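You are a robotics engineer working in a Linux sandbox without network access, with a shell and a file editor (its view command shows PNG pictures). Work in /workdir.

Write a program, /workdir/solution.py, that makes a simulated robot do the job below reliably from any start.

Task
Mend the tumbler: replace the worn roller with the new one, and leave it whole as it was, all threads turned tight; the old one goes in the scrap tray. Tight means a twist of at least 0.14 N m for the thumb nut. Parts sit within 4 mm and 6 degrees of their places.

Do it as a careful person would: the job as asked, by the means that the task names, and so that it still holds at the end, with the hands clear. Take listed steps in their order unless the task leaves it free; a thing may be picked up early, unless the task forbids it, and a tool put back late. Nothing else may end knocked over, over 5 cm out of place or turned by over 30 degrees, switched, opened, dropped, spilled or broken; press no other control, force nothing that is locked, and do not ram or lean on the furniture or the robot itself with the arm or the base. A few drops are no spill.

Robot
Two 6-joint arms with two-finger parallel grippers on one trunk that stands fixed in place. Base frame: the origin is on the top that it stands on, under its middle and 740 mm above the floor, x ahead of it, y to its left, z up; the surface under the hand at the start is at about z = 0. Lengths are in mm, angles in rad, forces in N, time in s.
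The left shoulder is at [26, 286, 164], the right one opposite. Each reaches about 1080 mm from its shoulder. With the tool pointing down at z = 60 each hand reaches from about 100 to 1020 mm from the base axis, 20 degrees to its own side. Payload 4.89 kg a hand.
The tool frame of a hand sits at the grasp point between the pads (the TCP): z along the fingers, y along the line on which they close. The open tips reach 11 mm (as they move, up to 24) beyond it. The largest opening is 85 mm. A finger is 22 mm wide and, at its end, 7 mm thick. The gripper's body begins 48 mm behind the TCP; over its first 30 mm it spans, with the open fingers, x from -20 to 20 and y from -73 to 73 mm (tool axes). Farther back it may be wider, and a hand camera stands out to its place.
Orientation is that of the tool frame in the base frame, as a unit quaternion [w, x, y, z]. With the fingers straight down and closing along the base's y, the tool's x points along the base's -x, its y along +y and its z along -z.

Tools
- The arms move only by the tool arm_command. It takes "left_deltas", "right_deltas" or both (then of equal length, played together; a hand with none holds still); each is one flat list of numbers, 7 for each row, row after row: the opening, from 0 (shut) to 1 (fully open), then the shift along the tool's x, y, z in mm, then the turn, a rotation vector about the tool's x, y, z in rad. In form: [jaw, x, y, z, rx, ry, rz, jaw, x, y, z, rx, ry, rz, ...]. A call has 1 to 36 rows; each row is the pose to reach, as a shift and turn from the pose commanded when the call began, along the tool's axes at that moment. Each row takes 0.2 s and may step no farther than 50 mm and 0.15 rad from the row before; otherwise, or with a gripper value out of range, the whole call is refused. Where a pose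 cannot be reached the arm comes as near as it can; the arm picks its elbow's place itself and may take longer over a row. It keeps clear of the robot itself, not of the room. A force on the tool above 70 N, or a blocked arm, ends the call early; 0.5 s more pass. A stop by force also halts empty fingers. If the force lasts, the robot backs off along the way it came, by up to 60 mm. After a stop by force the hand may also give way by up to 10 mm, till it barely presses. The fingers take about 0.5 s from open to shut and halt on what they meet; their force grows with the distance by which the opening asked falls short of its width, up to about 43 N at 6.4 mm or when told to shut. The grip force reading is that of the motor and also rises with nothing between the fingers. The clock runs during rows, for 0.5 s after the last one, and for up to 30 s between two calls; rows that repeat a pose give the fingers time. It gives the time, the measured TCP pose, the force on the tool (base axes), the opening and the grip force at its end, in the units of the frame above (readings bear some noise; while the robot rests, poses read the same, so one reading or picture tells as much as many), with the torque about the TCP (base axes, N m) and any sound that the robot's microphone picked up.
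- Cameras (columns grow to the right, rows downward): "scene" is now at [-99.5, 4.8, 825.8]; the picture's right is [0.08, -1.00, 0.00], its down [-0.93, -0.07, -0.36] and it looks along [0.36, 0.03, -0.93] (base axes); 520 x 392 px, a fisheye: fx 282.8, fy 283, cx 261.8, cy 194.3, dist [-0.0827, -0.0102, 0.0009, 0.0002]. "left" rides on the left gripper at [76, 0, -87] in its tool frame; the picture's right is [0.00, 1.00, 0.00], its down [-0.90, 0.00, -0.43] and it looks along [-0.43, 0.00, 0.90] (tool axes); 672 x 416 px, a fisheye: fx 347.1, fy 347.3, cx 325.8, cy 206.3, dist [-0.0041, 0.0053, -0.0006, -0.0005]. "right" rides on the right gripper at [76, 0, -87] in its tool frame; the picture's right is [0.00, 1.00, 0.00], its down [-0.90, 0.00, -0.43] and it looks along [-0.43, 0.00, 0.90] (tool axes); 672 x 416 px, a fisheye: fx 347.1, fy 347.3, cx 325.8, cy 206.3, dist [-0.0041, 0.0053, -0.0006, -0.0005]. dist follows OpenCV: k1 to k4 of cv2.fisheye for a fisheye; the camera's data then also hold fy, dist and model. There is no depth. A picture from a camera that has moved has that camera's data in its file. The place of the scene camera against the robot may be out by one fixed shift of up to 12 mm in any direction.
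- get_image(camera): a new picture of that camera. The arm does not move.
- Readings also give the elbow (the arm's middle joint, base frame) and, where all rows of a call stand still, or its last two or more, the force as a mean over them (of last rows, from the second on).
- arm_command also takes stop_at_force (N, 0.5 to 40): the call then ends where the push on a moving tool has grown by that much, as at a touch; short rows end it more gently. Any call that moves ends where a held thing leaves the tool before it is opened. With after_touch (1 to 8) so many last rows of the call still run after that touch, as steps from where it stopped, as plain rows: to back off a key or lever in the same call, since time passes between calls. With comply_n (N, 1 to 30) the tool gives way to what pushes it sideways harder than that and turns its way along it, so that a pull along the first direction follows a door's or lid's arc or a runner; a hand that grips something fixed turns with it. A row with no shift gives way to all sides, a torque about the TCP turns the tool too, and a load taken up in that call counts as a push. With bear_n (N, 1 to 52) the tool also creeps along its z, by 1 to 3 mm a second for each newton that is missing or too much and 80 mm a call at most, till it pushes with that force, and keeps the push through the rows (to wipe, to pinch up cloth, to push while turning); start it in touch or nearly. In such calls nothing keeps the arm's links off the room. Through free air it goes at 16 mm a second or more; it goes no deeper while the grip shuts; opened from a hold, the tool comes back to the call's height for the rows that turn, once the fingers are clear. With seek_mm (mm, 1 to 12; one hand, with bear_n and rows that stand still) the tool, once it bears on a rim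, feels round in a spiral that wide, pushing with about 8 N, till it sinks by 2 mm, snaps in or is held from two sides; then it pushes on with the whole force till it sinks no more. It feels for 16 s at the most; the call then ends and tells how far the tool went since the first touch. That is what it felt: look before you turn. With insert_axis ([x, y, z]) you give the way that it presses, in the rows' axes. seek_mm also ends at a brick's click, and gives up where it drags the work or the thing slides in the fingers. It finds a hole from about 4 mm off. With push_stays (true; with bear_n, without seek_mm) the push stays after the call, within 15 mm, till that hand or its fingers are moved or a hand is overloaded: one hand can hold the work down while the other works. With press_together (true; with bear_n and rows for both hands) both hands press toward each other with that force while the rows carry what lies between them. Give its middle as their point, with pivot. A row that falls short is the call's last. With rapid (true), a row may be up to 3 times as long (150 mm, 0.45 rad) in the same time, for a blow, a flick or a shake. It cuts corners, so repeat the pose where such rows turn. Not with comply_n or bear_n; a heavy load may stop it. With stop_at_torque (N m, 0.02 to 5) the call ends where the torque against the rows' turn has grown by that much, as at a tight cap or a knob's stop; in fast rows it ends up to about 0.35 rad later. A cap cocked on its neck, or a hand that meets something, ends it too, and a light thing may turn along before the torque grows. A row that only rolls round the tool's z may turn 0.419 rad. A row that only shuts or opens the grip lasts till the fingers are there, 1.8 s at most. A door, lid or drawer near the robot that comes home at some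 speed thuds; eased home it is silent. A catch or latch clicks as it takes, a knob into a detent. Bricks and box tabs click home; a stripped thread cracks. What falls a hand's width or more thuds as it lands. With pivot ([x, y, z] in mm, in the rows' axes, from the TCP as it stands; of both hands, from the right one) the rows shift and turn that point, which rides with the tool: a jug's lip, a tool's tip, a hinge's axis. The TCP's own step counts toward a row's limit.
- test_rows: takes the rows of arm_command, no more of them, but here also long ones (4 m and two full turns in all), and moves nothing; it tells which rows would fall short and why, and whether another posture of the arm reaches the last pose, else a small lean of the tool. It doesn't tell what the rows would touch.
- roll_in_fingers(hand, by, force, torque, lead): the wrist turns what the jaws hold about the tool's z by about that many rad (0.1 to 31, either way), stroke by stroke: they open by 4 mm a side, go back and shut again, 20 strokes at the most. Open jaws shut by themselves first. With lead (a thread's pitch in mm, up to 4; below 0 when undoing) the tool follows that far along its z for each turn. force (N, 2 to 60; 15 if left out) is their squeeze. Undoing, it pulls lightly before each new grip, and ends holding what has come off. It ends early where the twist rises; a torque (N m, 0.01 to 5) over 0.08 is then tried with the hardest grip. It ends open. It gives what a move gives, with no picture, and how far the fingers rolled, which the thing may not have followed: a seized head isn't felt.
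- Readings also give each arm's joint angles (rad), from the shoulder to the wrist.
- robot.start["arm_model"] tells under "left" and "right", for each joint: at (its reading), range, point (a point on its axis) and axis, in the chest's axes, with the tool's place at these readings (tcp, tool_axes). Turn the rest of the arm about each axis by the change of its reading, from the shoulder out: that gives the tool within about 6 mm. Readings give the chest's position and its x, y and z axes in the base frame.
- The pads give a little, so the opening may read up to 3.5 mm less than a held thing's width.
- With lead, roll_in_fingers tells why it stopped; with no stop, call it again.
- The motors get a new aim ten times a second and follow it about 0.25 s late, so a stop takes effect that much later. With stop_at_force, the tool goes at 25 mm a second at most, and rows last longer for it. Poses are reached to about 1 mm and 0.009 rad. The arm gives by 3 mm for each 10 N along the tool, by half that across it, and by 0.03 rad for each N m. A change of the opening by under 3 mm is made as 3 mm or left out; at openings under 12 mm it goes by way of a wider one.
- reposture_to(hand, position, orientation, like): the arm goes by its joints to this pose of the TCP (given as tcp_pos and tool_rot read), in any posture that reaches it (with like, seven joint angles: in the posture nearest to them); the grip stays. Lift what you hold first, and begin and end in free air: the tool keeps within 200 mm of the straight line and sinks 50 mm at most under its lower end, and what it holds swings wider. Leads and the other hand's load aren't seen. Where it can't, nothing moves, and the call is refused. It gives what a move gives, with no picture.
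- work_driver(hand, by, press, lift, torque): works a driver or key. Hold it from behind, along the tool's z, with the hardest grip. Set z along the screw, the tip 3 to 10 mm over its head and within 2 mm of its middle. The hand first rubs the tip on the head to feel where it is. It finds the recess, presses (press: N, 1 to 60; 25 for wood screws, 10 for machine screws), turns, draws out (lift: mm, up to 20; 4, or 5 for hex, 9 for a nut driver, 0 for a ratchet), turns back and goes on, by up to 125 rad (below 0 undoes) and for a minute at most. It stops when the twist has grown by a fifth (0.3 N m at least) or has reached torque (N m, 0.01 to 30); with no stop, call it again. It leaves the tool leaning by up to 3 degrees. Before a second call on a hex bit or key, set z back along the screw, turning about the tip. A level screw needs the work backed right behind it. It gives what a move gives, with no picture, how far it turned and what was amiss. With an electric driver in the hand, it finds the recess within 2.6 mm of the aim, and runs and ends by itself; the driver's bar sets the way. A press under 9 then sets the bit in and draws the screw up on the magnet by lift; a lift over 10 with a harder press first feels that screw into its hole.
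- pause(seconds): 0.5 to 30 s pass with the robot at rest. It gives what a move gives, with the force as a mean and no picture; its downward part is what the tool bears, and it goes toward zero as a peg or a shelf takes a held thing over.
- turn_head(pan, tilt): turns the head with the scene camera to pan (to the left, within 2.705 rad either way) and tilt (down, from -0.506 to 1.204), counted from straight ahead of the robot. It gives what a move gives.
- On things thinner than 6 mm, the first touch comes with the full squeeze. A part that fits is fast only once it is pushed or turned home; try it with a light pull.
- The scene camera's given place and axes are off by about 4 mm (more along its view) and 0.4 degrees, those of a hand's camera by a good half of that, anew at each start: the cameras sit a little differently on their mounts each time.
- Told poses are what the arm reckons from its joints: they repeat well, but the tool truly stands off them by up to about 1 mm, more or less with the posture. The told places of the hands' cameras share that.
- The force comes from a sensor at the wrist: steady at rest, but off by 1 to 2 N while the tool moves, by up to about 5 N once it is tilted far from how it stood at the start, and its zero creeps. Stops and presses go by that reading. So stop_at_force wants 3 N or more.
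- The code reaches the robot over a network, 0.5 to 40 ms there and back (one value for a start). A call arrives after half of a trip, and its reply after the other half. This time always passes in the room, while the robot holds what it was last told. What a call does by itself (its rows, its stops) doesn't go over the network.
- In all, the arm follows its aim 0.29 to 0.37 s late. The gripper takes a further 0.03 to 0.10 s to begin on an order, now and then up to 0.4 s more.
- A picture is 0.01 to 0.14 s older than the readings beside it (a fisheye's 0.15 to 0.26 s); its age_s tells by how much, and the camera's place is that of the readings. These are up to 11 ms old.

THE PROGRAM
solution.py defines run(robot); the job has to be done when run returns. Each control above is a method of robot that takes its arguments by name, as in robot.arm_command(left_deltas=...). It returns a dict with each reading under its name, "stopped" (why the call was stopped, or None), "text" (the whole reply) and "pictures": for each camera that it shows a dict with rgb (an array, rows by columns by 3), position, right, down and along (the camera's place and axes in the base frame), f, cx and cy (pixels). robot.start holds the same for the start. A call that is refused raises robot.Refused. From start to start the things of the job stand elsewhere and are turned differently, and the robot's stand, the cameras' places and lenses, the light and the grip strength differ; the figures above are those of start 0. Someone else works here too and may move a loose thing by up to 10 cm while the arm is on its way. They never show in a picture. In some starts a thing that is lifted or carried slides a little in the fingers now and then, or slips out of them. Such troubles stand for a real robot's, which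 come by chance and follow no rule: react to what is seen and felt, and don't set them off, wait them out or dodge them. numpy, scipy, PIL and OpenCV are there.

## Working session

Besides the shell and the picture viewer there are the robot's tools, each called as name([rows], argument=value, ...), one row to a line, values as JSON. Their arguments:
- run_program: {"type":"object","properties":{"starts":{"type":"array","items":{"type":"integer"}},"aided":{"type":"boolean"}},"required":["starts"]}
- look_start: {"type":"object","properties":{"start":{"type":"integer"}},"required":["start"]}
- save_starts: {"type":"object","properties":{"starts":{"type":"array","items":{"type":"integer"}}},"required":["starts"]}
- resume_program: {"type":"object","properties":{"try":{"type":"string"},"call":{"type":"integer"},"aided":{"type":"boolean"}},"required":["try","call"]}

Start 0 reads:
t: 0.0
left_tcp_pos: [597.5, 144.6, 305.2]
left_tool_rot: [-0.001, -0.002, 1.0, -0.001]
left_ft_force: [0.2, 0.0, -0.5]
left_ft_torque: [0.01, 0.03, 0.0]
left_finger_gap: 85.1
left_grasp_force: 0.1
left_joint angles: [0.25, 0.234, 0.0, 1.415, 1.648, 1.569, 0.253]
left_elbow: [152.9, 388.9, 578.2]
right_tcp_pos: [530.8, -332.1, 346.9]
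right_tool_rot: [0.001, 0.0, 1.0, 0.0]
right_ft_force: [0.0, -0.2, 0.2]
right_ft_torque: [0.03, 0.02, 0.0]
right_finger_gap: 85.1
right_grasp_force: 0.2
right_joint angles: [-0.099, -0.077, 0.0, 1.646, 1.569, 1.571, -0.099]
right_elbow: [28.0, -410.1, 588.2]
chest position: [-0.2, -0.2, 164.2]
chest axes: [[1.0, 0.0004, 0.0], [-0.0004, 1.0, 0.0], [0.0, 0.0, 1.0]]
head pan, tilt: [0.08, 1.201]
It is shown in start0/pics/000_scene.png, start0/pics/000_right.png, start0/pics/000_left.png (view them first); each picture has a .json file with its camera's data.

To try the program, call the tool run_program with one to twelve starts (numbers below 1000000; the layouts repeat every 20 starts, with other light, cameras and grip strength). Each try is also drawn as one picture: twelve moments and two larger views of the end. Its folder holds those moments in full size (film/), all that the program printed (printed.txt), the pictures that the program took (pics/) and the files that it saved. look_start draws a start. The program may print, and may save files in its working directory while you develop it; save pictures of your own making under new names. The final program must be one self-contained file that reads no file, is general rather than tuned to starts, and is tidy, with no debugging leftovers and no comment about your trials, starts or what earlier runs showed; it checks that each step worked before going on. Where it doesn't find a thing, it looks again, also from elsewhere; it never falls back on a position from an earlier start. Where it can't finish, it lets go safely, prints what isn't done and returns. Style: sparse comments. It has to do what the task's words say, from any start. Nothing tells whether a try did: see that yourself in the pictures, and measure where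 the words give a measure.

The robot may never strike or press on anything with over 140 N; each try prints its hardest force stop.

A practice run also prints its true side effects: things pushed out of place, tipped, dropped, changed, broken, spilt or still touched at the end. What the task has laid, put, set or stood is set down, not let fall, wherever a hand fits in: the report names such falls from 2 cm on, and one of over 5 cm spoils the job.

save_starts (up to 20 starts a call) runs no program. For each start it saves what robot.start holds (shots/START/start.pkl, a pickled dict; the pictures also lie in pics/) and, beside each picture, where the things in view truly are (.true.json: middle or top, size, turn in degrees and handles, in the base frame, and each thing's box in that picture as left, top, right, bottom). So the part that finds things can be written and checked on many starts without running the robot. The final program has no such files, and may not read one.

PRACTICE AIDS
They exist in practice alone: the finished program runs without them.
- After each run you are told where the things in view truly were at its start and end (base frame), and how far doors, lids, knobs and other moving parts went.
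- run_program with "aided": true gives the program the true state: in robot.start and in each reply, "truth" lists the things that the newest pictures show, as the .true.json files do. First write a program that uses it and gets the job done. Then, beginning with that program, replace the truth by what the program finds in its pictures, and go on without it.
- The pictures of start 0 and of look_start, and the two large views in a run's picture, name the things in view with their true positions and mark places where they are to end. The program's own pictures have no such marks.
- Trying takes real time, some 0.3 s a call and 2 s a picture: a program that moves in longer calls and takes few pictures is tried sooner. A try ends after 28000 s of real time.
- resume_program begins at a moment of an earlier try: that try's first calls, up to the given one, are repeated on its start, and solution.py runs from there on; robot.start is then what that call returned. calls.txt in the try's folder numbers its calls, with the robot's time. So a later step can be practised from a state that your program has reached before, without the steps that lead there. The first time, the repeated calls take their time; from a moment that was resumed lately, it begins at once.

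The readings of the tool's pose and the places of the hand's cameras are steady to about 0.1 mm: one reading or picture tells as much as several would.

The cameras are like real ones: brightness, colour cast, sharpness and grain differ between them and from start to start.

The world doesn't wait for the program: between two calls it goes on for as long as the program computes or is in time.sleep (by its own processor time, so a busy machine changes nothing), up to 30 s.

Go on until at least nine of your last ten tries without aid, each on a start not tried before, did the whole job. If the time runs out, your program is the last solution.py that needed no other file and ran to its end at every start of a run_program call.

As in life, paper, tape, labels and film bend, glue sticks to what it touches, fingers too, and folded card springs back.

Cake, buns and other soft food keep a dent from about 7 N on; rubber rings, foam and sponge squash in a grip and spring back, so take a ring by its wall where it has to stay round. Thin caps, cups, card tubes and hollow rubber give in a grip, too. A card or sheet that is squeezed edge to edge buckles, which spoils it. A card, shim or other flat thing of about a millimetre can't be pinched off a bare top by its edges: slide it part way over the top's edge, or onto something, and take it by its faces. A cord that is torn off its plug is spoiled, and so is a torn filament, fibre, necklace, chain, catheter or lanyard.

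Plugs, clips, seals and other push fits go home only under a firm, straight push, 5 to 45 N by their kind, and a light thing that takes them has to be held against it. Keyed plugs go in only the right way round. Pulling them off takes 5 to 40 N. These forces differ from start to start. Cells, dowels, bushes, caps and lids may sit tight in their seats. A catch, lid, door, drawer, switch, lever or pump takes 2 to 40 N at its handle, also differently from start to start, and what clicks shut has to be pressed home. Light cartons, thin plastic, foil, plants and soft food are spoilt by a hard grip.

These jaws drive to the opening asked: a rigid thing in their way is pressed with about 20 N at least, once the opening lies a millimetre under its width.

```bash
cd /workdir; ls -laR . | head -50; cat start0/pics/*.json; nproc; python3 -c "import cv2,scipy,numpy;print(cv2.__version__,scipy.__version__,numpy.__version__)"
```

```text
.:
total 16
drwxr-xr-x  4 agent agent 4096 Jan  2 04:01 .
drwxr-xr-x 22 root  root  4096 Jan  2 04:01 ..
drwxr-xr-x  2 agent agent 4096 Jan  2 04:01 pics
drwxr-xr-x  3 agent agent 4096 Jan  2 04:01 start0

./pics:
total 8
drwxr-xr-x 2 agent agent 4096 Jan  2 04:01 .
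drwxr-xr-x 4 agent agent 4096 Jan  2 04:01 ..

./start0:
total 12
drwxr-xr-x 3 agent agent 4096 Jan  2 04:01 .
drwxr-xr-x 4 agent agent 4096 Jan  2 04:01 ..
drwxr-xr-x 2 agent agent 4096 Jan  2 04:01 pics

./start0/pics:
total 1208
drwxr-xr-x 2 agent agent   4096 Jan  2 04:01 .
drwxr-xr-x 3 agent agent   4096 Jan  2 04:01 ..
-rw-r--r-- 1 agent agent    270 Jan  1  1970 000_left.json
-rw-r--r-- 1 agent agent 432220 Jan  1  1970 000_left.png
-rw-r--r-- 1 agent agent    270 Jan  1  1970 000_right.json
-rw-r--r-- 1 agent agent 451716 Jan  1  1970 000_right.png
-rw-r--r-- 1 agent agent    267 Jan  1  1970 000_scene.json
-rw-r--r-- 1 agent agent 327064 Jan  1  1970 000_scene.png
{"position": [522.8, 143.7, 393.0], "right": [-0.0044, 1.0, -0.0011], "down": [0.9036, 0.0044, 0.4283], "along": [0.4283, 0.001, -0.9036], "f": 347.1, "cx": 325.8, "cy": 206.3, "fy": 347.3, "dist": [-0.0041, 0.0053, -0.0006, -0.0005], "model": "fisheye", "age_s": 0.177}{"position": [454.9, -333.0, 433.8], "right": [-0.0007, 1.0, 0.001], "down": [0.9025, 0.0002, 0.4306], "along": [0.4306, 0.0011, -0.9025], "f": 347.1, "cx": 325.8, "cy": 206.3, "fy": 347.3, "dist": [-0.0041, 0.0053, -0.0006, -0.0005], "model": "fisheye", "age_s": 0.215}{"position": [-99.5, 4.8, 825.8], "right": [0.0802, -0.9968, 0.0], "down": [-0.929, -0.0747, -0.3624], "along": [0.3612, 0.029, -0.932], "f": 282.8, "cx": 261.8, "cy": 194.3, "fy": 283.0, "dist": [-0.0827, -0.0102, 0.0009, 0.0002], "model": "fisheye", "age_s": 0.243}2
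4.12.0 1.16.1 2.3.5
```

View /workdir/start0/pics/000_scene.png

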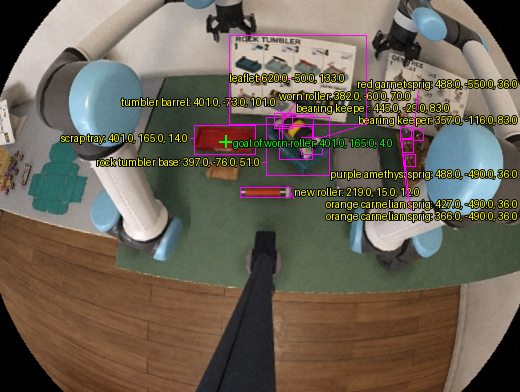

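View /workdir/start0/pics/000_right.png

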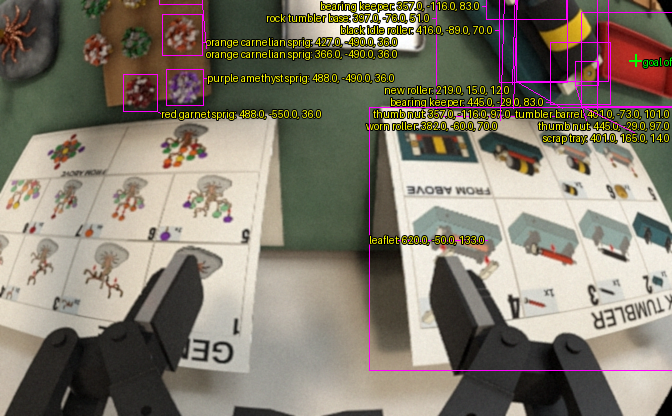

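View /workdir/start0/pics/000_left.png

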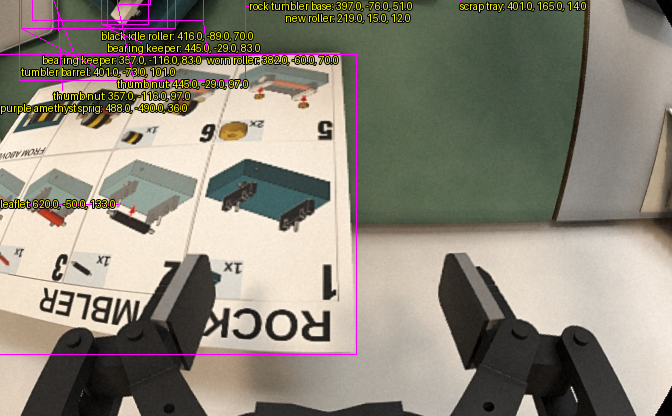

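save_starts(starts=[0,1,2,3,4,5,6,7,8,9,10,11,12,13,14,15,16,17,18,19])

```text
shots/0: start.pkl, pics/000_scene.true.json, pics/000_right.true.json, pics/000_left.true.json
shots/1: start.pkl, pics/000_scene.true.json, pics/000_right.true.json, pics/000_left.true.json
shots/2: start.pkl, pics/000_scene.true.json, pics/000_right.true.json, pics/000_left.true.json
shots/3: start.pkl, pics/000_scene.true.json, pics/000_right.true.json, pics/000_left.true.json
shots/4: start.pkl, pics/000_scene.true.json, pics/000_right.true.json, pics/000_left.true.json
shots/5: start.pkl, pics/000_scene.true.json, pics/000_right.true.json, pics/000_left.true.json
shots/6: start.pkl, pics/000_scene.true.json, pics/000_right.true.json, pics/000_left.true.json
shots/7: start.pkl, pics/000_scene.true.json, pics/000_right.true.json, pics/000_left.true.json
shots/8: start.pkl, pics/000_scene.true.json, pics/000_right.true.json, pics/000_left.true.json
shots/9: start.pkl, pics/000_scene.true.json, pics/000_right.true.json, pics/000_left.true.json
shots/10: start.pkl, pics/000_scene.true.json, pics/000_right.true.json, pics/000_left.true.json
shots/11: start.pkl, pics/000_scene.true.json, pics/000_right.true.json, pics/000_left.true.json
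shots/12: start.pkl, pics/000_scene.true.json, pics/000_right.true.json, pics/000_left.true.json
shots/13: start.pkl, pics/000_scene.true.json, pics/000_right.true.json, pics/000_left.true.json
shots/14: start.pkl, pics/000_scene.true.json, pics/000_right.true.json, pics/000_left.true.json
shots/15: start.pkl, pics/000_scene.true.json, pics/000_right.true.json, pics/000_left.true.json
shots/16: start.pkl, pics/000_scene.true.json, pics/000_right.true.json, pics/000_left.true.json
shots/17: start.pkl, pics/000_scene.true.json, pics/000_right.true.json, pics/000_left.true.json
shots/18: start.pkl, pics/000_scene.true.json, pics/000_right.true.json, pics/000_left.true.json
shots/19: start.pkl, pics/000_scene.true.json, pics/000_right.true.json, pics/000_left.true.json
```

```bash
cd /workdir; ls -R shots/0; cat shots/0/pics/000_scene.true.json; python3 -c "
import pickle
s=pickle.load(open('shots/0/start.pkl','rb'))
for k,v in s.items():
    if k!='pictures': print(k,':',v)
for k,v in s['pictures'].items(): print(k,{a:(b if a!='rgb' else b.shape) for a,b in v.items()})
"
```

```text
shots/0:
pics
start.pkl

shots/0/pics:
000_left.json
000_left.png
000_left.true.json
000_right.json
000_right.png
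000_right.true.json
000_scene.json
000_scene.png
000_scene.true.json
{"time_s": 0.0, "things": [{"name": "rock tumbler base", "centre": [397.0, -76.0, 51.0], "size": [190.0, 110.0, 102.0], "yaw": -136.0, "tilt": 0, "foot_top_z": [0.0, 102.0], "box": [266, 117, 329, 175]}, {"name": "black idle roller", "centre": [416.0, -89.0, 70.0], "size": [142.0, 20.0, 20.0], "yaw": -136.0, "tilt": 0, "foot_top_z": [60.0, 80.0]}, {"name": "new roller", "centre": [219.0, 15.0, 12.0], "size": [152.0, 29.0, 29.0], "yaw": -86.0, "tilt": 2, "foot_top_z": [-5.0, 30.0], "box": [240, 187, 290, 197]}, {"name": "bearing keeper", "centre": [445.0, -29.0, 83.0], "size": [16.0, 72.0, 16.0], "yaw": -135.0, "tilt": 0, "foot_top_z": [75.0, 91.0], "box": [274, 113, 292, 128]}, {"name": "bearing keeper", "centre": [357.0, -116.0, 83.0], "size": [16.0, 72.0, 16.0], "yaw": -136.0, "tilt": 0, "foot_top_z": [75.0, 91.0], "box": [301, 137, 322, 154]}, {"name": "tumbler barrel", "centre": [401.0, -73.0, 101.0], "size": [84.0, 55.0, 55.0], "yaw": -136.0, "tilt": 0, "foot_top_z": [73.0, 128.0], "box": [282, 114, 313, 144]}, {"name": "thumb nut", "centre": [445.0, -29.0, 97.0], "size": [21.0, 21.0, 12.0], "yaw": -136.0, "tilt": 0, "foot_top_z": [91.0, 103.0]}, {"name": "thumb nut", "centre": [357.0, -116.0, 97.0], "size": [21.0, 21.0, 12.0], "yaw": -136.0, "tilt": 0, "foot_top_z": [91.0, 103.0]}, {"name": "worn roller", "centre": [382.0, -60.0, 70.0], "size": [152.0, 29.0, 29.0], "yaw": -136.0, "tilt": 0, "foot_top_z": [55.0, 85.0], "box": [279, 126, 312, 159]}, {"name": "scrap tray", "top": [401.0, 165.0, 4.0], "size": [194.0, 79.0], "yaw": -90.0}, {"name": "leaflet", "centre": [620.0, -50.0, 133.0], "size": [420.0, 193.0, 265.0], "yaw": -90.0, "tilt": 0, "foot_top_z": [0.0, 265.0], "box": [229, 35, 366, 124]},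 {"name": "purple amethyst sprig", "centre": [488.0, -490.0, 36.0], "size": [42.0, 42.0, 62.0], "yaw": -90.0, "tilt": 0, "foot_top_z": [5.0, 67.0], "box": [400, 127, 411, 138]}, {"name": "orange carnelian sprig", "centre": [427.0, -490.0, 36.0], "size": [42.0, 42.0, 62.0], "yaw": -90.0, "tilt": 0, "foot_top_z": [5.0, 67.0], "box": [402, 139, 413, 152]}, {"name": "scrap tray", "centre": [401.0, 165.0, 14.0], "size": [200.0, 85.0, 28.0], "yaw": -90.0, "tilt": 0, "foot_top_z": [0.0, 28.0], "box": [194, 125, 255, 154]}, {"name": "red garnet sprig", "centre": [488.0, -550.0, 36.0], "size": [42.0, 42.0, 62.0], "yaw": -90.0, "tilt": 0, "foot_top_z": [5.0, 67.0], "box": [413, 129, 423, 140]}, {"name": "orange carnelian sprig", "centre": [366.0, -490.0, 36.0], "size": [42.0, 42.0, 62.0], "yaw": -90.0, "tilt": 0, "foot_top_z": [5.0, 67.0], "box": [405, 154, 415, 166]}]}stopped : None
text : t: 0.0
left_tcp_pos: [597.5, 144.6, 305.2]
left_tool_rot: [-0.001, -0.002, 1.0, -0.001]
left_ft_force: [0.2, 0.0, -0.5]
left_ft_torque: [0.01, 0.03, 0.0]
left_finger_gap: 85.1
left_grasp_force: 0.1
left_joint angles: [0.25, 0.234, 0.0, 1.415, 1.648, 1.569, 0.253]
left_elbow: [152.9, 388.9, 578.2]
right_tcp_pos: [530.8, -332.1, 346.9]
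right_tool_rot: [0.001, 0.0, 1.0, 0.0]
right_ft_force: [0.0, -0.2, 0.2]
right_ft_torque: [0.03, 0.02, 0.0]
right_finger_gap: 85.1
right_grasp_force: 0.2
right_joint angles: [-0.099, -0.077, 0.0, 1.646, 1.569, 1.571, -0.099]
right_elbow: [28.0, -410.1, 588.2]
chest position: [-0.2, -0.2, 164.2]
chest axes: [[1.0, 0.0004, 0.0], [-0.0004, 1.0, 0.0], [0.0, 0.0, 1.0]]
head pan, tilt: [0.08, 1.201]
t : 0.0
left_tcp_pos : [597.5, 144.6, 305.2]
left_tool_rot : [-0.001, -0.002, 1.0, -0.001]
left_ft_force : [0.2, 0.0, -0.5]
left_ft_torque : [0.01, 0.03, 0.0]
left_finger_gap : 85.1
left_grasp_force : 0.1
left_joint angles : [0.25, 0.234, 0.0, 1.415, 1.648, 1.569, 0.253]
left_elbow : [152.9, 388.9, 578.2]
right_tcp_pos : [530.8, -332.1, 346.9]
right_tool_rot : [0.001, 0.0, 1.0, 0.0]
right_ft_force : [0.0, -0.2, 0.2]
right_ft_torque : [0.03, 0.02, 0.0]
right_finger_gap : 85.1
right_grasp_force : 0.2
right_joint angles : [-0.099, -0.077, 0.0, 1.646, 1.569, 1.571, -0.099]
right_elbow : [28.0, -410.1, 588.2]
chest position : [-0.2, -0.2, 164.2]
chest axes : [[1.0, 0.0004, 0.0], [-0.0004, 1.0, 0.0], [0.0, 0.0, 1.0]]
head pan, tilt : [0.08, 1.201]
arm_model : {'left': {'at': [0.24958, 0.23335, 0.00017, 1.41476, 1.64742, 1.56923, 0.25325], 'range': [[-2.96706, 2.96706], [-1.65806, 1.95477], [0.0, 0.0], [0.03491, 2.86234], [-1.15192, 4.76475], [-2.96706, 2.96706], [-3.05433, 3.05433]], 'point': [[60.0, 420.0, 0.0], [25.9, 286.3, 0.0], [25.9, 286.3, 0.0], [153.5, 388.9, 413.5], [532.2, 292.4, 383.2], [500.9, 169.3, 383.2], [597.7, 144.5, 283.1]], 'axis': [[0.0, 0.0, -1.0], [0.247, 0.969, 0.0], [0.0, 0.0, 0.0], [0.247, 0.969, 0.0], [-0.247, -0.969, 0.0], [0.969, -0.247, -0.0008], [0.0012, 0.0014, 1.0]], 'slides': [False, False, False, False, False, False, False], 'tcp': [597.5, 144.3, 141.1],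 'tool_axes': [[-1.0, -0.0036, 0.0012], [-0.0036, 1.0, -0.0014], [-0.0012, -0.0014, -1.0]]}, 'right': {'at': [-0.10001, -0.07732, 0.0, 1.6455, 1.56957, 1.57027, -0.09983], 'range': [[-2.96706, 2.96706], [-1.65806, 1.95477], [0.0, 0.0], [0.03491, 2.86234], [-1.15192, 4.76475], [-2.96706, 2.96706], [-3.05433, 3.05433]], 'point': [[60.0, -420.0, 0.0], [73.8, -282.7, 0.0], [73.8, -282.7, 0.0], [28.0, -409.8, 423.8], [418.1, -448.9, 424.8], [430.7, -322.5, 424.8], [530.4, -332.4, 324.9]], 'axis': [[0.0, 0.0, 1.0], [0.0998, 0.995, 0.0], [0.0, 0.0, 0.0], [0.0998, 0.995, 0.0], [-0.0998, -0.995, 0.0], [-0.995, 0.0998, -0.0013], [0.0014, 0.0004, -1.0]], 'slides': [False, False, False, False, False, False, False], 'tcp': [530.6, -332.4, 182.9], 'tool_axes': [[-1.0, 0.0, -0.0014], [0.0, 1.0, 0.0004], [0.0014, 0.0004, -1.0]]}}
scene {'position': array([-99.5,   4.8, 825.8]), 'right': array([ 0.0802, -0.9968,  0.    ]), 'down': array([-0.929 , -0.0747, -0.3624]), 'along': array([ 0.3612,  0.029 , -0.932 ]), 'f': 282.8, 'cx': 261.8, 'cy': 194.3, 'fy': 283.0, 'dist': array([-0.0827, -0.0102,  0.0009,  0.0002]), 'model': 'fisheye', 'age_s': 0.243, 'rgb': (392, 520, 3)}
right {'position': array([ 454.9, -333. ,  433.8]), 'right': array([-7.e-04,  1.e+00,  1.e-03]), 'down': array([9.025e-01, 2.000e-04, 4.306e-01]), 'along': array([ 0.4306,  0.0011, -0.9025]), 'f': 347.1, 'cx': 325.8, 'cy': 206.3, 'fy': 347.3, 'dist': array([-0.0041,  0.0053, -0.0006, -0.0005]), 'model': 'fisheye', 'age_s': 0.215, 'rgb': (416, 672, 3)}
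left {'position': array([522.8, 143.7, 393. ]), 'right': array([-0.0044,  1.    , -0.0011]), 'down': array([0.9036, 0.0044, 0.4283]), 'along': array([ 0.4283,  0.001 , -0.9036]), 'f': 347.1, 'cx': 325.8, 'cy': 206.3, 'fy': 347.3, 'dist': array([-0.0041,  0.0053, -0.0006, -0.0005]), 'model': 'fisheye', 'age_s': 0.177, 'rgb': (416, 672, 3)}
```

```bash
cd /workdir; python3 -c "
import json,pickle,numpy as np
from PIL import Image
for s in range(20):
    T={}
    print('---',s)
    st=pickle.load(open(f'shots/{s}/start.pkl','rb'))
    print(st['left_tcp_pos'],st['right_tcp_pos'],st['chest position'],st['head pan, tilt'], st['pictures']['scene']['position'])
    for t in json.load(open(f'shots/{s}/pics/000_scene.true.json'))['things']:
        if 'sprig' in t['name']: continue
        print('  ',t['name'],t.get('centre',t.get('top')),t['size'],t['yaw'],t.get('tilt'))
ims=[pickle.load(open(f'shots/{s}/start.pkl','rb'))['pictures']['scene']['rgb'] for s in range(20)]
for k in range(2):
    pass
Image.fromarray(np.vstack([np.hstack([i[:260] for i in ims[r*4:r*4+4]]) for r in range(5)])).save('/tmp/m.png')
"
```

```text
--- 0
[597.5, 144.6, 305.2] [530.8, -332.1, 346.9] [-0.2, -0.2, 164.2] [0.08, 1.201] [-99.5   4.8 825.8]
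   rock tumbler base [397.0, -76.0, 51.0] [190.0, 110.0, 102.0] -136.0 0
   black idle roller [416.0, -89.0, 70.0] [142.0, 20.0, 20.0] -136.0 0
   new roller [219.0, 15.0, 12.0] [152.0, 29.0, 29.0] -86.0 2
   bearing keeper [445.0, -29.0, 83.0] [16.0, 72.0, 16.0] -135.0 0
   bearing keeper [357.0, -116.0, 83.0] [16.0, 72.0, 16.0] -136.0 0
   tumbler barrel [401.0, -73.0, 101.0] [84.0, 55.0, 55.0] -136.0 0
   thumb nut [445.0, -29.0, 97.0] [21.0, 21.0, 12.0] -136.0 0
   thumb nut [357.0, -116.0, 97.0] [21.0, 21.0, 12.0] -136.0 0
   worn roller [382.0, -60.0, 70.0] [152.0, 29.0, 29.0] -136.0 0
   scrap tray [401.0, 165.0, 4.0] [194.0, 79.0] -90.0 None
   leaflet [620.0, -50.0, 133.0] [420.0, 193.0, 265.0] -90.0 0
   scrap tray [401.0, 165.0, 14.0] [200.0, 85.0, 28.0] -90.0 0
--- 1
[534.8, 169.7, 287.0] [572.7, -228.7, 284.5] [0.0, 0.1, 164.0] [-0.028, 1.201] [-99.3  -1.7 825.8]
   rock tumbler base [338.0, -60.0, 51.0] [190.0, 110.0, 102.0] -88.0 0
   black idle roller [360.0, -54.0, 70.0] [142.0, 20.0, 20.0] -88.0 0
   new roller [162.0, 110.0, 17.0] [152.0, 29.0, 29.0] 139.0 2
   bearing keeper [336.0, 8.0, 83.0] [16.0, 72.0, 16.0] -88.0 0
   bearing keeper [340.0, -117.0, 83.0] [16.0, 72.0, 16.0] -88.0 0
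   tumbler barrel [338.0, -55.0, 101.0] [84.0, 55.0, 55.0] -88.0 0
   thumb nut [336.0, 7.0, 97.0] [21.0, 21.0, 12.0] -88.0 0
   thumb nut [340.0, -117.0, 97.0] [21.0, 21.0, 12.0] -88.0 0
   worn roller [316.0, -60.0, 70.0] [152.0, 29.0, 29.0] -88.0 0
   scrap tray [401.0, 165.0, 4.0] [194.0, 79.0] -90.0 None
   leaflet [616.0, -9.0, 133.0] [420.0, 193.0, 265.0] -91.0 0
   scrap tray [401.0, 165.0, 14.0] [200.0, 85.0, 28.0] -90.0 0
   steel parts tray [351.0, -295.0, 7.0] [170.0, 200.0, 14.0] -90.0 0
--- 2
[499.5, 414.0, 293.3] [556.5, -69.9, 338.5] [0.1, -0.2, 164.2] [0.286, 1.187] [-100.6   17.5  826.7]
   rock tumbler base [190.0, 2.0, 51.0] [190.0, 110.0, 102.0] -66.0 0
   black idle roller [208.0, 15.0, 70.0] [142.0, 20.0, 20.0] -66.0 0
   new roller [198.0, 231.0, 16.0] [152.0, 29.0, 29.0] -44.0 6
   bearing keeper [162.0, 63.0, 83.0] [16.0, 72.0, 16.0] -66.0 0
   bearing keeper [213.0, -50.0, 83.0] [16.0, 72.0, 16.0] -66.0 0
   tumbler barrel [188.0, 6.0, 101.0] [84.0, 55.0, 55.0] -66.0 0
   thumb nut [213.0, -50.0, 97.0] [21.0, 21.0, 12.0] -66.0 0
   worn roller [170.0, -7.0, 70.0] [152.0, 29.0, 29.0] -66.0 0
   scrap tray [351.0, 215.0, 4.0] [194.0, 79.0] -90.0 None
   leaflet [559.0, -24.0, 133.0] [420.0, 193.0, 265.0] -86.0 0
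   scrap tray [351.0, 215.0, 14.0] [200.0, 85.0, 28.0] -90.0 0
   label feeder [272.0, 665.0, 38.0] [120.0, 118.0, 75.0] -90.0 0
   address label [232.0, 665.0, 75.0] [56.0, 86.0, 0.0] -90.0 0
   roller cradle [245.0, 196.0, 13.0] [100.0, 44.0, 25.0] -105.0 0
--- 3
[649.5, 300.8, 280.5] [528.1, -189.4, 366.6] [-0.1, 0.0, 163.9] [-0.225, 1.134] [-95.3 -14.8 830. ]
   rock tumbler base [278.0, -74.0, 51.0] [190.0, 110.0, 102.0] -98.0 0
   black idle roller [301.0, -73.0, 70.0] [142.0, 20.0, 20.0] -98.0 0
   new roller [78.0, 143.0, 12.0] [152.0, 29.0, 29.0] 85.0 67
   bearing keeper [287.0, -8.0, 83.0] [16.0, 72.0, 16.0] -98.0 0
   bearing keeper [271.0, -131.0, 83.0] [16.0, 72.0, 16.0] -98.0 0
   tumbler barrel [279.0, -69.0, 101.0] [84.0, 55.0, 55.0] -98.0 0
   thumb nut [287.0, -8.0, 97.0] [21.0, 21.0, 12.0] -98.0 0
   thumb nut [271.0, -131.0, 97.0] [21.0, 21.0, 12.0] -98.0 0
   worn roller [257.0, -71.0, 70.0] [152.0, 29.0, 29.0] -98.0 0
   scrap tray [401.0, 165.0, 4.0] [194.0, 79.0] -90.0 None
   leaflet [581.0, -61.0, 133.0] [420.0, 193.0, 265.0] -87.0 0
   scrap tray [401.0, 165.0, 14.0] [200.0, 85.0, 28.0] -90.0 0
   steel parts tray [351.0, -295.0, 7.0] [170.0, 200.0, 14.0] -90.0 0
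--- 4
[533.4, 172.3, 347.5] [623.7, -311.6, 343.2] [-0.0, 0.1, 164.0] [-0.042, 1.201] [-99.3  -2.6 825.8]
   rock tumbler base [359.0, -83.0, 51.0] [190.0, 110.0, 102.0] -94.0 0
   black idle roller [381.0, -80.0, 70.0] [142.0, 20.0, 20.0] -94.0 0
   new roller [176.0, 83.0, 12.0] [152.0, 29.0, 29.0] -5.0 170
   bearing keeper [364.0, -16.0, 83.0] [16.0, 72.0, 16.0] -94.0 0
   bearing keeper [355.0, -141.0, 83.0] [16.0, 72.0, 16.0] -94.0 0
   tumbler barrel [359.0, -78.0, 101.0] [84.0, 55.0, 55.0] -94.0 0
   thumb nut [364.0, -17.0, 97.0] [21.0, 21.0, 12.0] -94.0 0
   thumb nut [355.0, -140.0, 97.0] [21.0, 21.0, 12.0] -94.0 0
   worn roller [337.0, -82.0, 70.0] [152.0, 29.0, 29.0] -94.0 0
   scrap tray [401.0, 165.0, 4.0] [194.0, 79.0] -90.0 None
   leaflet [585.0, -95.0, 133.0] [420.0, 193.0, 265.0] -88.0 0
   scrap tray [401.0, 165.0, 14.0] [200.0, 85.0, 28.0] -90.0 0
   leaflet [630.0, -600.0, 133.0] [420.0, 193.0, 265.0] -90.0 0
--- 5
[532.5, 177.5, 280.0] [519.5, -343.1, 345.7] [0.2, 0.1, 164.0] [0.147, 1.178] [-98.1   9.1 827.2]
   rock tumbler base [264.0, -80.0, 51.0] [190.0, 110.0, 102.0] -82.0 0
   black idle roller [286.0, -73.0, 70.0] [142.0, 20.0, 20.0] -82.0 0
   new roller [379.0, -80.0, 12.0] [152.0, 29.0, 29.0] 95.0 2
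   bearing keeper [256.0, -14.0, 83.0] [16.0, 72.0, 16.0] -82.0 0
   bearing keeper [272.0, -137.0, 83.0] [16.0, 72.0, 16.0] -82.0 0
   tumbler barrel [264.0, -75.0, 101.0] [84.0, 55.0, 55.0] -82.0 0
   thumb nut [256.0, -14.0, 97.0] [21.0, 21.0, 12.0] -82.0 0
   thumb nut [272.0, -137.0, 97.0] [21.0, 21.0, 12.0] -82.0 0
   worn roller [243.0, -83.0, 70.0] [152.0, 29.0, 29.0] -82.0 0
   scrap tray [401.0, 165.0, 4.0] [194.0, 79.0] -90.0 None
   scrap tray [401.0, 165.0, 14.0] [200.0, 85.0, 28.0] -90.0 0
   leaflet [593.0, -108.0, 133.0] [420.0, 193.0, 265.0] -87.0 0
--- 6
[527.0, 192.7, 320.5] [561.2, -278.2, 304.0] [0.0, -0.0, 163.9] [-0.091, 0.815] [-71.4  -8.1 855. ]
   rock tumbler base [415.0, -70.0, 51.0] [190.0, 110.0, 102.0] -101.0 0
   black idle roller [438.0, -69.0, 70.0] [142.0, 20.0, 20.0] -101.0 0
   new roller [205.0, 118.0, 12.0] [152.0, 29.0, 29.0] -102.0 2
   bearing keeper [428.0, -4.0, 83.0] [16.0, 72.0, 16.0] -101.0 0
   bearing keeper [404.0, -126.0, 83.0] [16.0, 72.0, 16.0] -101.0 0
   tumbler barrel [416.0, -65.0, 101.0] [84.0, 55.0, 55.0] -101.0 0
   thumb nut [428.0, -4.0, 97.0] [21.0, 21.0, 12.0] -101.0 0
   thumb nut [404.0, -126.0, 97.0] [21.0, 21.0, 12.0] -101.0 0
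   worn roller [394.0, -65.0, 70.0] [152.0, 29.0, 29.0] -101.0 0
   scrap tray [401.0, 165.0, 4.0] [194.0, 79.0] -90.0 None
   leaflet [602.0, -81.0, 133.0] [420.0, 193.0, 265.0] -91.0 0
   scrap tray [401.0, 165.0, 14.0] [200.0, 85.0, 28.0] -90.0 0
   steel parts tray [351.0, -295.0, 7.0] [170.0, 200.0, 14.0] -90.0 0
--- 7
[554.9, 282.7, 330.9] [544.8, -134.6, 335.5] [-0.1, -0.0, 163.9] [-0.232, 1.201] [-101.   -14.   825.9]
   rock tumbler base [238.0, -20.0, 51.0] [190.0, 110.0, 102.0] -53.0 0
   black idle roller [253.0, -3.0, 70.0] [142.0, 20.0, 20.0] -53.0 0
   new roller [267.0, 244.0, 12.0] [152.0, 29.0, 29.0] 90.0 2
   bearing keeper [198.0, 34.0, 83.0] [16.0, 72.0, 16.0] -53.0 0
   bearing keeper [272.0, -66.0, 83.0] [16.0, 72.0, 16.0] -53.0 0
   tumbler barrel [235.0, -16.0, 101.0] [84.0, 55.0, 55.0] -53.0 0
   thumb nut [198.0, 34.0, 97.0] [21.0, 21.0, 12.0] -53.0 0
   thumb nut [272.0, -66.0, 97.0] [21.0, 21.0, 12.0] -53.0 0
   worn roller [220.0, -33.0, 70.0] [152.0, 29.0, 29.0] -53.0 0
   scrap tray [401.0, 165.0, 4.0] [194.0, 79.0] -90.0 None
   leaflet [615.0, -107.0, 133.0] [420.0, 193.0, 265.0] -88.0 0
   scrap tray [401.0, 165.0, 14.0] [200.0, 85.0, 28.0] -90.0 0
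   roller cradle [309.0, 197.0, 13.0] [100.0, 44.0, 25.0] -88.0 0
   steel parts tray [351.0, -295.0, 7.0] [170.0, 200.0, 14.0] -90.0 0
--- 8
[593.4, 225.0, 267.0] [607.3, -248.3, 316.9] [0.1, -0.0, 163.9] [0.525, 0.92] [-88.7  41.3 846. ]
   rock tumbler base [417.0, -61.0, 51.0] [190.0, 110.0, 102.0] -81.0 0
   black idle roller [438.0, -53.0, 70.0] [142.0, 20.0, 20.0] -81.0 0
   new roller [226.0, 224.0, 12.0] [152.0, 29.0, 29.0] -83.0 2
   bearing keeper [406.0, 5.0, 83.0] [16.0, 72.0, 16.0] -81.0 0
   bearing keeper [426.0, -117.0, 83.0] [16.0, 72.0, 16.0] -81.0 0
   tumbler barrel [416.0, -56.0, 101.0] [84.0, 55.0, 55.0] -81.0 0
   thumb nut [406.0, 5.0, 97.0] [21.0, 21.0, 12.0] -81.0 0
   thumb nut [426.0, -117.0, 97.0] [21.0, 21.0, 12.0] -81.0 0
   worn roller [395.0, -64.0, 70.0] [152.0, 29.0, 29.0] -81.0 0
   scrap tray [401.0, 165.0, 4.0] [194.0, 79.0] -90.0 None
   leaflet [615.0, -39.0, 133.0] [420.0, 193.0, 265.0] -89.0 0
   scrap tray [401.0, 165.0, 14.0] [200.0, 85.0, 28.0] -90.0 0
   steel parts tray [351.0, -295.0, 7.0] [170.0, 200.0, 14.0] -90.0 0
   roller cradle [281.0, 155.0, 13.0] [100.0, 44.0, 25.0] -90.0 0
--- 9
[601.9, 299.5, 326.5] [525.2, -197.4, 302.2] [0.0, -0.1, 163.9] [-0.524, 1.119] [-101.4  -33.7  831. ]
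   rock tumbler base [217.0, -13.0, 51.0] [190.0, 110.0, 102.0] -89.0 0
   black idle roller [239.0, -8.0, 70.0] [142.0, 20.0, 20.0] -89.0 0
   new roller [221.0, 187.0, 17.0] [152.0, 29.0, 29.0] 161.0 2
   bearing keeper [216.0, 54.0, 83.0] [16.0, 72.0, 16.0] -89.0 0
   bearing keeper [218.0, -70.0, 83.0] [16.0, 72.0, 16.0] -89.0 0
   tumbler barrel [217.0, -8.0, 101.0] [84.0, 55.0, 55.0] -89.0 0
   thumb nut [216.0, 54.0, 97.0] [21.0, 21.0, 12.0] -89.0 0
   thumb nut [218.0, -70.0, 97.0] [21.0, 21.0, 12.0] -89.0 0
   worn roller [195.0, -13.0, 70.0] [152.0, 29.0, 29.0] -89.0 0
   scrap tray [416.0, 99.0, 4.0] [194.0, 79.0] 83.0 None
   leaflet [615.0, -87.0, 133.0] [420.0, 193.0, 265.0] -90.0 0
   steel parts tray [351.0, -295.0, 7.0] [170.0, 200.0, 14.0] -90.0 0
   scrap tray [416.0, 99.0, 14.0] [200.0, 85.0, 28.0] 83.0 0
--- 10
[604.8, 278.7, 295.1] [526.9, -191.8, 298.2] [0.1, 0.1, 164.1] [-0.396, 0.822] [-78.4 -34.2 854.4]
   rock tumbler base [297.0, -63.0, 51.0] [190.0, 110.0, 102.0] -124.0 0
   black idle roller [318.0, -71.0, 70.0] [142.0, 20.0, 20.0] -124.0 0
   new roller [164.0, 118.0, 12.0] [152.0, 29.0, 29.0] -88.0 2
   bearing keeper [334.0, -7.0, 83.0] [16.0, 72.0, 16.0] -124.0 0
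   bearing keeper [265.0, -110.0, 83.0] [16.0, 72.0, 16.0] -124.0 0
   tumbler barrel [299.0, -59.0, 101.0] [84.0, 55.0, 55.0] -124.0 0
   thumb nut [334.0, -7.0, 97.0] [21.0, 21.0, 12.0] -124.0 0
   thumb nut [265.0, -110.0, 97.0] [21.0, 21.0, 12.0] -124.0 0
   worn roller [279.0, -50.0, 70.0] [152.0, 29.0, 29.0] -124.0 0
   scrap tray [351.0, 165.0, 4.0] [194.0, 79.0] -90.0 None
   leaflet [536.0, 3.0, 133.0] [420.0, 193.0, 265.0] -89.0 0
   steel parts tray [301.0, -295.0, 7.0] [170.0, 200.0, 14.0] -90.0 0
   scrap tray [351.0, 165.0, 14.0] [200.0, 85.0, 28.0] -90.0 0
--- 11
[538.9, 155.5, 311.9] [539.3, -255.8, 335.2] [0.1, 0.1, 164.0] [0.096, 0.937] [-79.2   7.7 844.6]
   rock tumbler base [197.0, -89.0, 51.0] [190.0, 110.0, 102.0] -78.0 0
   black idle roller [217.0, -80.0, 70.0] [142.0, 20.0, 20.0] -78.0 0
   new roller [161.0, 156.0, 12.0] [152.0, 29.0, 29.0] 79.0 2
   bearing keeper [183.0, -23.0, 83.0] [16.0, 72.0, 16.0] -78.0 0
   bearing keeper [208.0, -145.0, 83.0] [16.0, 72.0, 16.0] -78.0 0
   tumbler barrel [196.0, -84.0, 101.0] [84.0, 55.0, 55.0] -78.0 0
   thumb nut [208.0, -145.0, 97.0] [21.0, 21.0, 12.0] -78.0 0
   worn roller [175.0, -93.0, 70.0] [152.0, 29.0, 29.0] -78.0 0
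   scrap tray [351.0, 165.0, 4.0] [194.0, 79.0] -90.0 None
   leaflet [532.0, -54.0, 133.0] [420.0, 193.0, 265.0] -86.0 0
   scrap tray [351.0, 165.0, 14.0] [200.0, 85.0, 28.0] -90.0 0
   steel parts tray [301.0, -295.0, 7.0] [170.0, 200.0, 14.0] -90.0 0
   leaflet [580.0, -600.0, 133.0] [420.0, 193.0, 265.0] -90.0 0
--- 12
[593.6, 270.0, 263.3] [530.4, -183.6, 325.8] [-0.1, -0.1, 164.1] [0.672, 1.201] [-112.5   37.8  825.9]
   rock tumbler base [140.0, -16.0, 51.0] [190.0, 110.0, 102.0] -78.0 0
   black idle roller [160.0, -7.0, 70.0] [142.0, 20.0, 20.0] -78.0 0
   new roller [220.0, 191.0, 16.0] [152.0, 29.0, 29.0] -22.0 79
   bearing keeper [126.0, 49.0, 83.0] [16.0, 72.0, 16.0] -78.0 0
   bearing keeper [152.0, -72.0, 83.0] [16.0, 72.0, 16.0] -78.0 0
   tumbler barrel [139.0, -11.0, 101.0] [84.0, 55.0, 55.0] -78.0 0
   thumb nut [152.0, -72.0, 97.0] [21.0, 21.0, 12.0] -78.0 0
   worn roller [118.0, -21.0, 70.0] [152.0, 29.0, 29.0] -78.0 0
   scrap tray [368.0, -14.0, 4.0] [194.0, 79.0] 82.0 None
   leaflet [542.0, -21.0, 133.0] [420.0, 193.0, 265.0] -91.0 0
   scrap tray [368.0, -14.0, 14.0] [200.0, 85.0, 28.0] 82.0 0
   steel parts tray [301.0, -295.0, 7.0] [170.0, 200.0, 14.0] -90.0 0
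--- 13
[526.6, 193.7, 365.8] [665.0, -236.4, 275.9] [-0.2, -0.0, 164.1] [-0.175, 0.834] [-73.5 -15.2 853.3]
   rock tumbler base [187.0, -21.0, 51.0] [190.0, 110.0, 102.0] -110.0 0
   black idle roller [210.0, -24.0, 70.0] [142.0, 20.0, 20.0] -110.0 0
   new roller [387.0, -52.0, 12.0] [152.0, 29.0, 29.0] 126.0 2
   bearing keeper [211.0, 42.0, 83.0] [16.0, 72.0, 16.0] -110.0 0
   bearing keeper [168.0, -74.0, 83.0] [16.0, 72.0, 16.0] -110.0 0
   tumbler barrel [189.0, -16.0, 101.0] [84.0, 55.0, 55.0] -110.0 0
   thumb nut [211.0, 42.0, 97.0] [21.0, 21.0, 12.0] -110.0 0
   thumb nut [168.0, -74.0, 97.0] [21.0, 21.0, 12.0] -110.0 0
   worn roller [167.0, -13.0, 70.0] [152.0, 29.0, 29.0] -110.0 0
   scrap tray [401.0, 165.0, 4.0] [194.0, 79.0] -90.0 None
   leaflet [582.0, -38.0, 133.0] [420.0, 193.0, 265.0] -91.0 0
   scrap tray [401.0, 165.0, 14.0] [200.0, 85.0, 28.0] -90.0 0
   leaflet [630.0, -600.0, 133.0] [420.0, 193.0, 265.0] -90.0 0
   steel parts tray [351.0, -295.0, 7.0] [170.0, 200.0, 14.0] -90.0 0
--- 14
[577.6, 193.1, 323.5] [559.7, -214.8, 281.2] [-0.1, -0.0, 164.0] [-0.494, 1.201] [-106.5  -28.7  825.8]
   rock tumbler base [399.0, -74.0, 51.0] [190.0, 110.0, 102.0] -95.0 0
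   black idle roller [422.0, -72.0, 70.0] [142.0, 20.0, 20.0] -95.0 0
   new roller [156.0, 85.0, 12.0] [152.0, 29.0, 29.0] 86.0 2
   bearing keeper [405.0, -7.0, 83.0] [16.0, 72.0, 16.0] -95.0 0
   bearing keeper [394.0, -131.0, 83.0] [16.0, 72.0, 16.0] -95.0 0
   tumbler barrel [400.0, -69.0, 101.0] [84.0, 55.0, 55.0] -95.0 0
   thumb nut [405.0, -8.0, 97.0] [21.0, 21.0, 12.0] -95.0 0
   thumb nut [394.0, -131.0, 97.0] [21.0, 21.0, 12.0] -95.0 0
   worn roller [378.0, -72.0, 70.0] [152.0, 29.0, 29.0] -95.0 0
   scrap tray [375.0, 184.0, 4.0] [194.0, 79.0] 94.0 None
   leaflet [601.0, -51.0, 133.0] [420.0, 193.0, 265.0] -91.0 0
   steel parts tray [351.0, -295.0, 7.0] [170.0, 200.0, 14.0] -90.0 0
   scrap tray [375.0, 184.0, 14.0] [200.0, 85.0, 28.0] 94.0 0
--- 15
[579.9, 227.1, 293.3] [503.1, -248.6, 312.5] [0.0, 0.1, 163.9] [0.173, 1.201] [-100.2   10.4  825.8]
   rock tumbler base [233.0, -74.0, 51.0] [190.0, 110.0, 102.0] -106.0 0
   black idle roller [256.0, -75.0, 70.0] [142.0, 20.0, 20.0] -106.0 0
   new roller [166.0, 135.0, 12.0] [152.0, 29.0, 29.0] -21.0 2
   bearing keeper [251.0, -9.0, 83.0] [16.0, 72.0, 16.0] -106.0 0
   bearing keeper [218.0, -129.0, 83.0] [16.0, 72.0, 16.0] -106.0 0
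   tumbler barrel [235.0, -69.0, 101.0] [84.0, 55.0, 55.0] -106.0 0
   thumb nut [251.0, -9.0, 97.0] [21.0, 21.0, 12.0] -106.0 0
   thumb nut [218.0, -128.0, 97.0] [21.0, 21.0, 12.0] -106.0 0
   worn roller [212.0, -67.0, 70.0] [152.0, 29.0, 29.0] -106.0 0
   scrap tray [401.0, 165.0, 4.0] [194.0, 79.0] -90.0 None
   leaflet [600.0, -48.0, 133.0] [420.0, 193.0, 265.0] -94.0 0
   scrap tray [401.0, 165.0, 14.0] [200.0, 85.0, 28.0] -90.0 0
   steel parts tray [351.0, -295.0, 7.0] [170.0, 200.0, 14.0] -90.0 0
--- 16
[623.7, 300.1, 347.0] [506.5, -240.8, 320.1] [-0.0, 0.0, 164.0] [0.602, 0.997] [-96.5  43.7 839.9]
   rock tumbler base [279.0, -58.0, 51.0] [190.0, 110.0, 102.0] -86.0 0
   black idle roller [301.0, -52.0, 70.0] [142.0, 20.0, 20.0] -86.0 0
   new roller [188.0, 163.0, 12.0] [152.0, 29.0, 29.0] 52.0 2
   bearing keeper [274.0, 9.0, 83.0] [16.0, 72.0, 16.0] -85.0 0
   bearing keeper [284.0, -116.0, 83.0] [16.0, 72.0, 16.0] -86.0 0
   tumbler barrel [279.0, -53.0, 101.0] [84.0, 55.0, 55.0] -86.0 0
   thumb nut [274.0, 8.0, 97.0] [21.0, 21.0, 12.0] -86.0 0
   thumb nut [284.0, -115.0, 97.0] [21.0, 21.0, 12.0] -86.0 0
   worn roller [258.0, -60.0, 70.0] [152.0, 29.0, 29.0] -86.0 0
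   scrap tray [401.0, 165.0, 4.0] [194.0, 79.0] -90.0 None
   steel parts tray [351.0, -295.0, 7.0] [170.0, 200.0, 14.0] -90.0 0
   leaflet [585.0, 58.0, 133.0] [420.0, 193.0, 265.0] -98.0 0
--- 17
[604.3, 310.1, 305.0] [542.6, -143.5, 326.8] [-0.0, 0.1, 164.0] [0.442, 1.023] [-92.   32.1 838. ]
   rock tumbler base [366.0, -13.0, 51.0] [190.0, 110.0, 102.0] -52.0 0
   black idle roller [381.0, 5.0, 70.0] [142.0, 20.0, 20.0] -52.0 0
   new roller [144.0, 219.0, 16.0] [152.0, 29.0, 29.0] 27.0 6
   bearing keeper [325.0, 41.0, 83.0] [16.0, 72.0, 16.0] -52.0 0
   bearing keeper [401.0, -58.0, 83.0] [16.0, 72.0, 16.0] -52.0 0
   tumbler barrel [363.0, -9.0, 101.0] [84.0, 55.0, 55.0] -52.0 0
   thumb nut [325.0, 41.0, 97.0] [21.0, 21.0, 12.0] -52.0 0
   thumb nut [401.0, -58.0, 97.0] [21.0, 21.0, 12.0] -52.0 0
   worn roller [349.0, -26.0, 70.0] [152.0, 29.0, 29.0] -52.0 0
   scrap tray [401.0, 215.0, 4.0] [194.0, 79.0] -90.0 None
   leaflet [581.0, 16.0, 133.0] [420.0, 193.0, 265.0] -90.0 0
   scrap tray [401.0, 215.0, 14.0] [200.0, 85.0, 28.0] -90.0 0
   steel parts tray [351.0, -245.0, 7.0] [170.0, 200.0, 14.0] -90.0 0
--- 18
[517.7, 215.9, 334.6] [498.1, -258.0, 279.4] [0.1, 0.1, 163.9] [0.709, 1.164] [-111.6   41.4  828.1]
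   rock tumbler base [389.0, -57.0, 51.0] [190.0, 110.0, 102.0] -82.0 0
   black idle roller [410.0, -49.0, 70.0] [142.0, 20.0, 20.0] -82.0 0
   new roller [211.0, 156.0, 12.0] [152.0, 29.0, 29.0] 69.0 2
   bearing keeper [379.0, 10.0, 83.0] [16.0, 72.0, 16.0] -82.0 0
   bearing keeper [397.0, -114.0, 83.0] [16.0, 72.0, 16.0] -82.0 0
   tumbler barrel [388.0, -52.0, 101.0] [84.0, 55.0, 55.0] -82.0 0
   thumb nut [379.0, 9.0, 97.0] [21.0, 21.0, 12.0] -82.0 0
   thumb nut [397.0, -113.0, 97.0] [21.0, 21.0, 12.0] -82.0 0
   worn roller [367.0, -60.0, 70.0] [152.0, 29.0, 29.0] -82.0 0
   scrap tray [401.0, 165.0, 4.0] [194.0, 79.0] -90.0 None
   leaflet [593.0, -93.0, 133.0] [420.0, 193.0, 265.0] -90.0 0
   steel parts tray [351.0, -295.0, 7.0] [170.0, 200.0, 14.0] -90.0 0
   scrap tray [401.0, 165.0, 14.0] [200.0, 85.0, 28.0] -90.0 0
--- 19
[507.3, 239.7, 364.4] [490.0, -273.3, 318.2] [0.0, -0.0, 164.0] [0.695, 0.953] [-98.3  51.4 843.4]
   rock tumbler base [225.0, -81.0, 51.0] [190.0, 110.0, 102.0] -131.0 0
   black idle roller [245.0, -92.0, 70.0] [142.0, 20.0, 20.0] -131.0 0
   new roller [116.0, 141.0, 12.0] [152.0, 29.0, 29.0] -109.0 2
   bearing keeper [269.0, -30.0, 83.0] [16.0, 72.0, 16.0] -131.0 0
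   bearing keeper [188.0, -125.0, 83.0] [16.0, 72.0, 16.0] -131.0 0
   tumbler barrel [229.0, -78.0, 101.0] [84.0, 55.0, 55.0] -131.0 0
   thumb nut [269.0, -30.0, 97.0] [21.0, 21.0, 12.0] -131.0 0
   thumb nut [188.0, -125.0, 97.0] [21.0, 21.0, 12.0] -131.0 0
   worn roller [209.0, -67.0, 70.0] [152.0, 29.0, 29.0] -131.0 0
   scrap tray [301.0, 165.0, 4.0] [194.0, 79.0] -90.0 None
   leaflet [509.0, 24.0, 133.0] [420.0, 193.0, 265.0] -88.0 0
   steel parts tray [251.0, -295.0, 7.0] [170.0, 200.0, 14.0] -90.0 0
   leaflet [530.0, -600.0, 133.0] [420.0, 193.0, 265.0] -90.0 0
```

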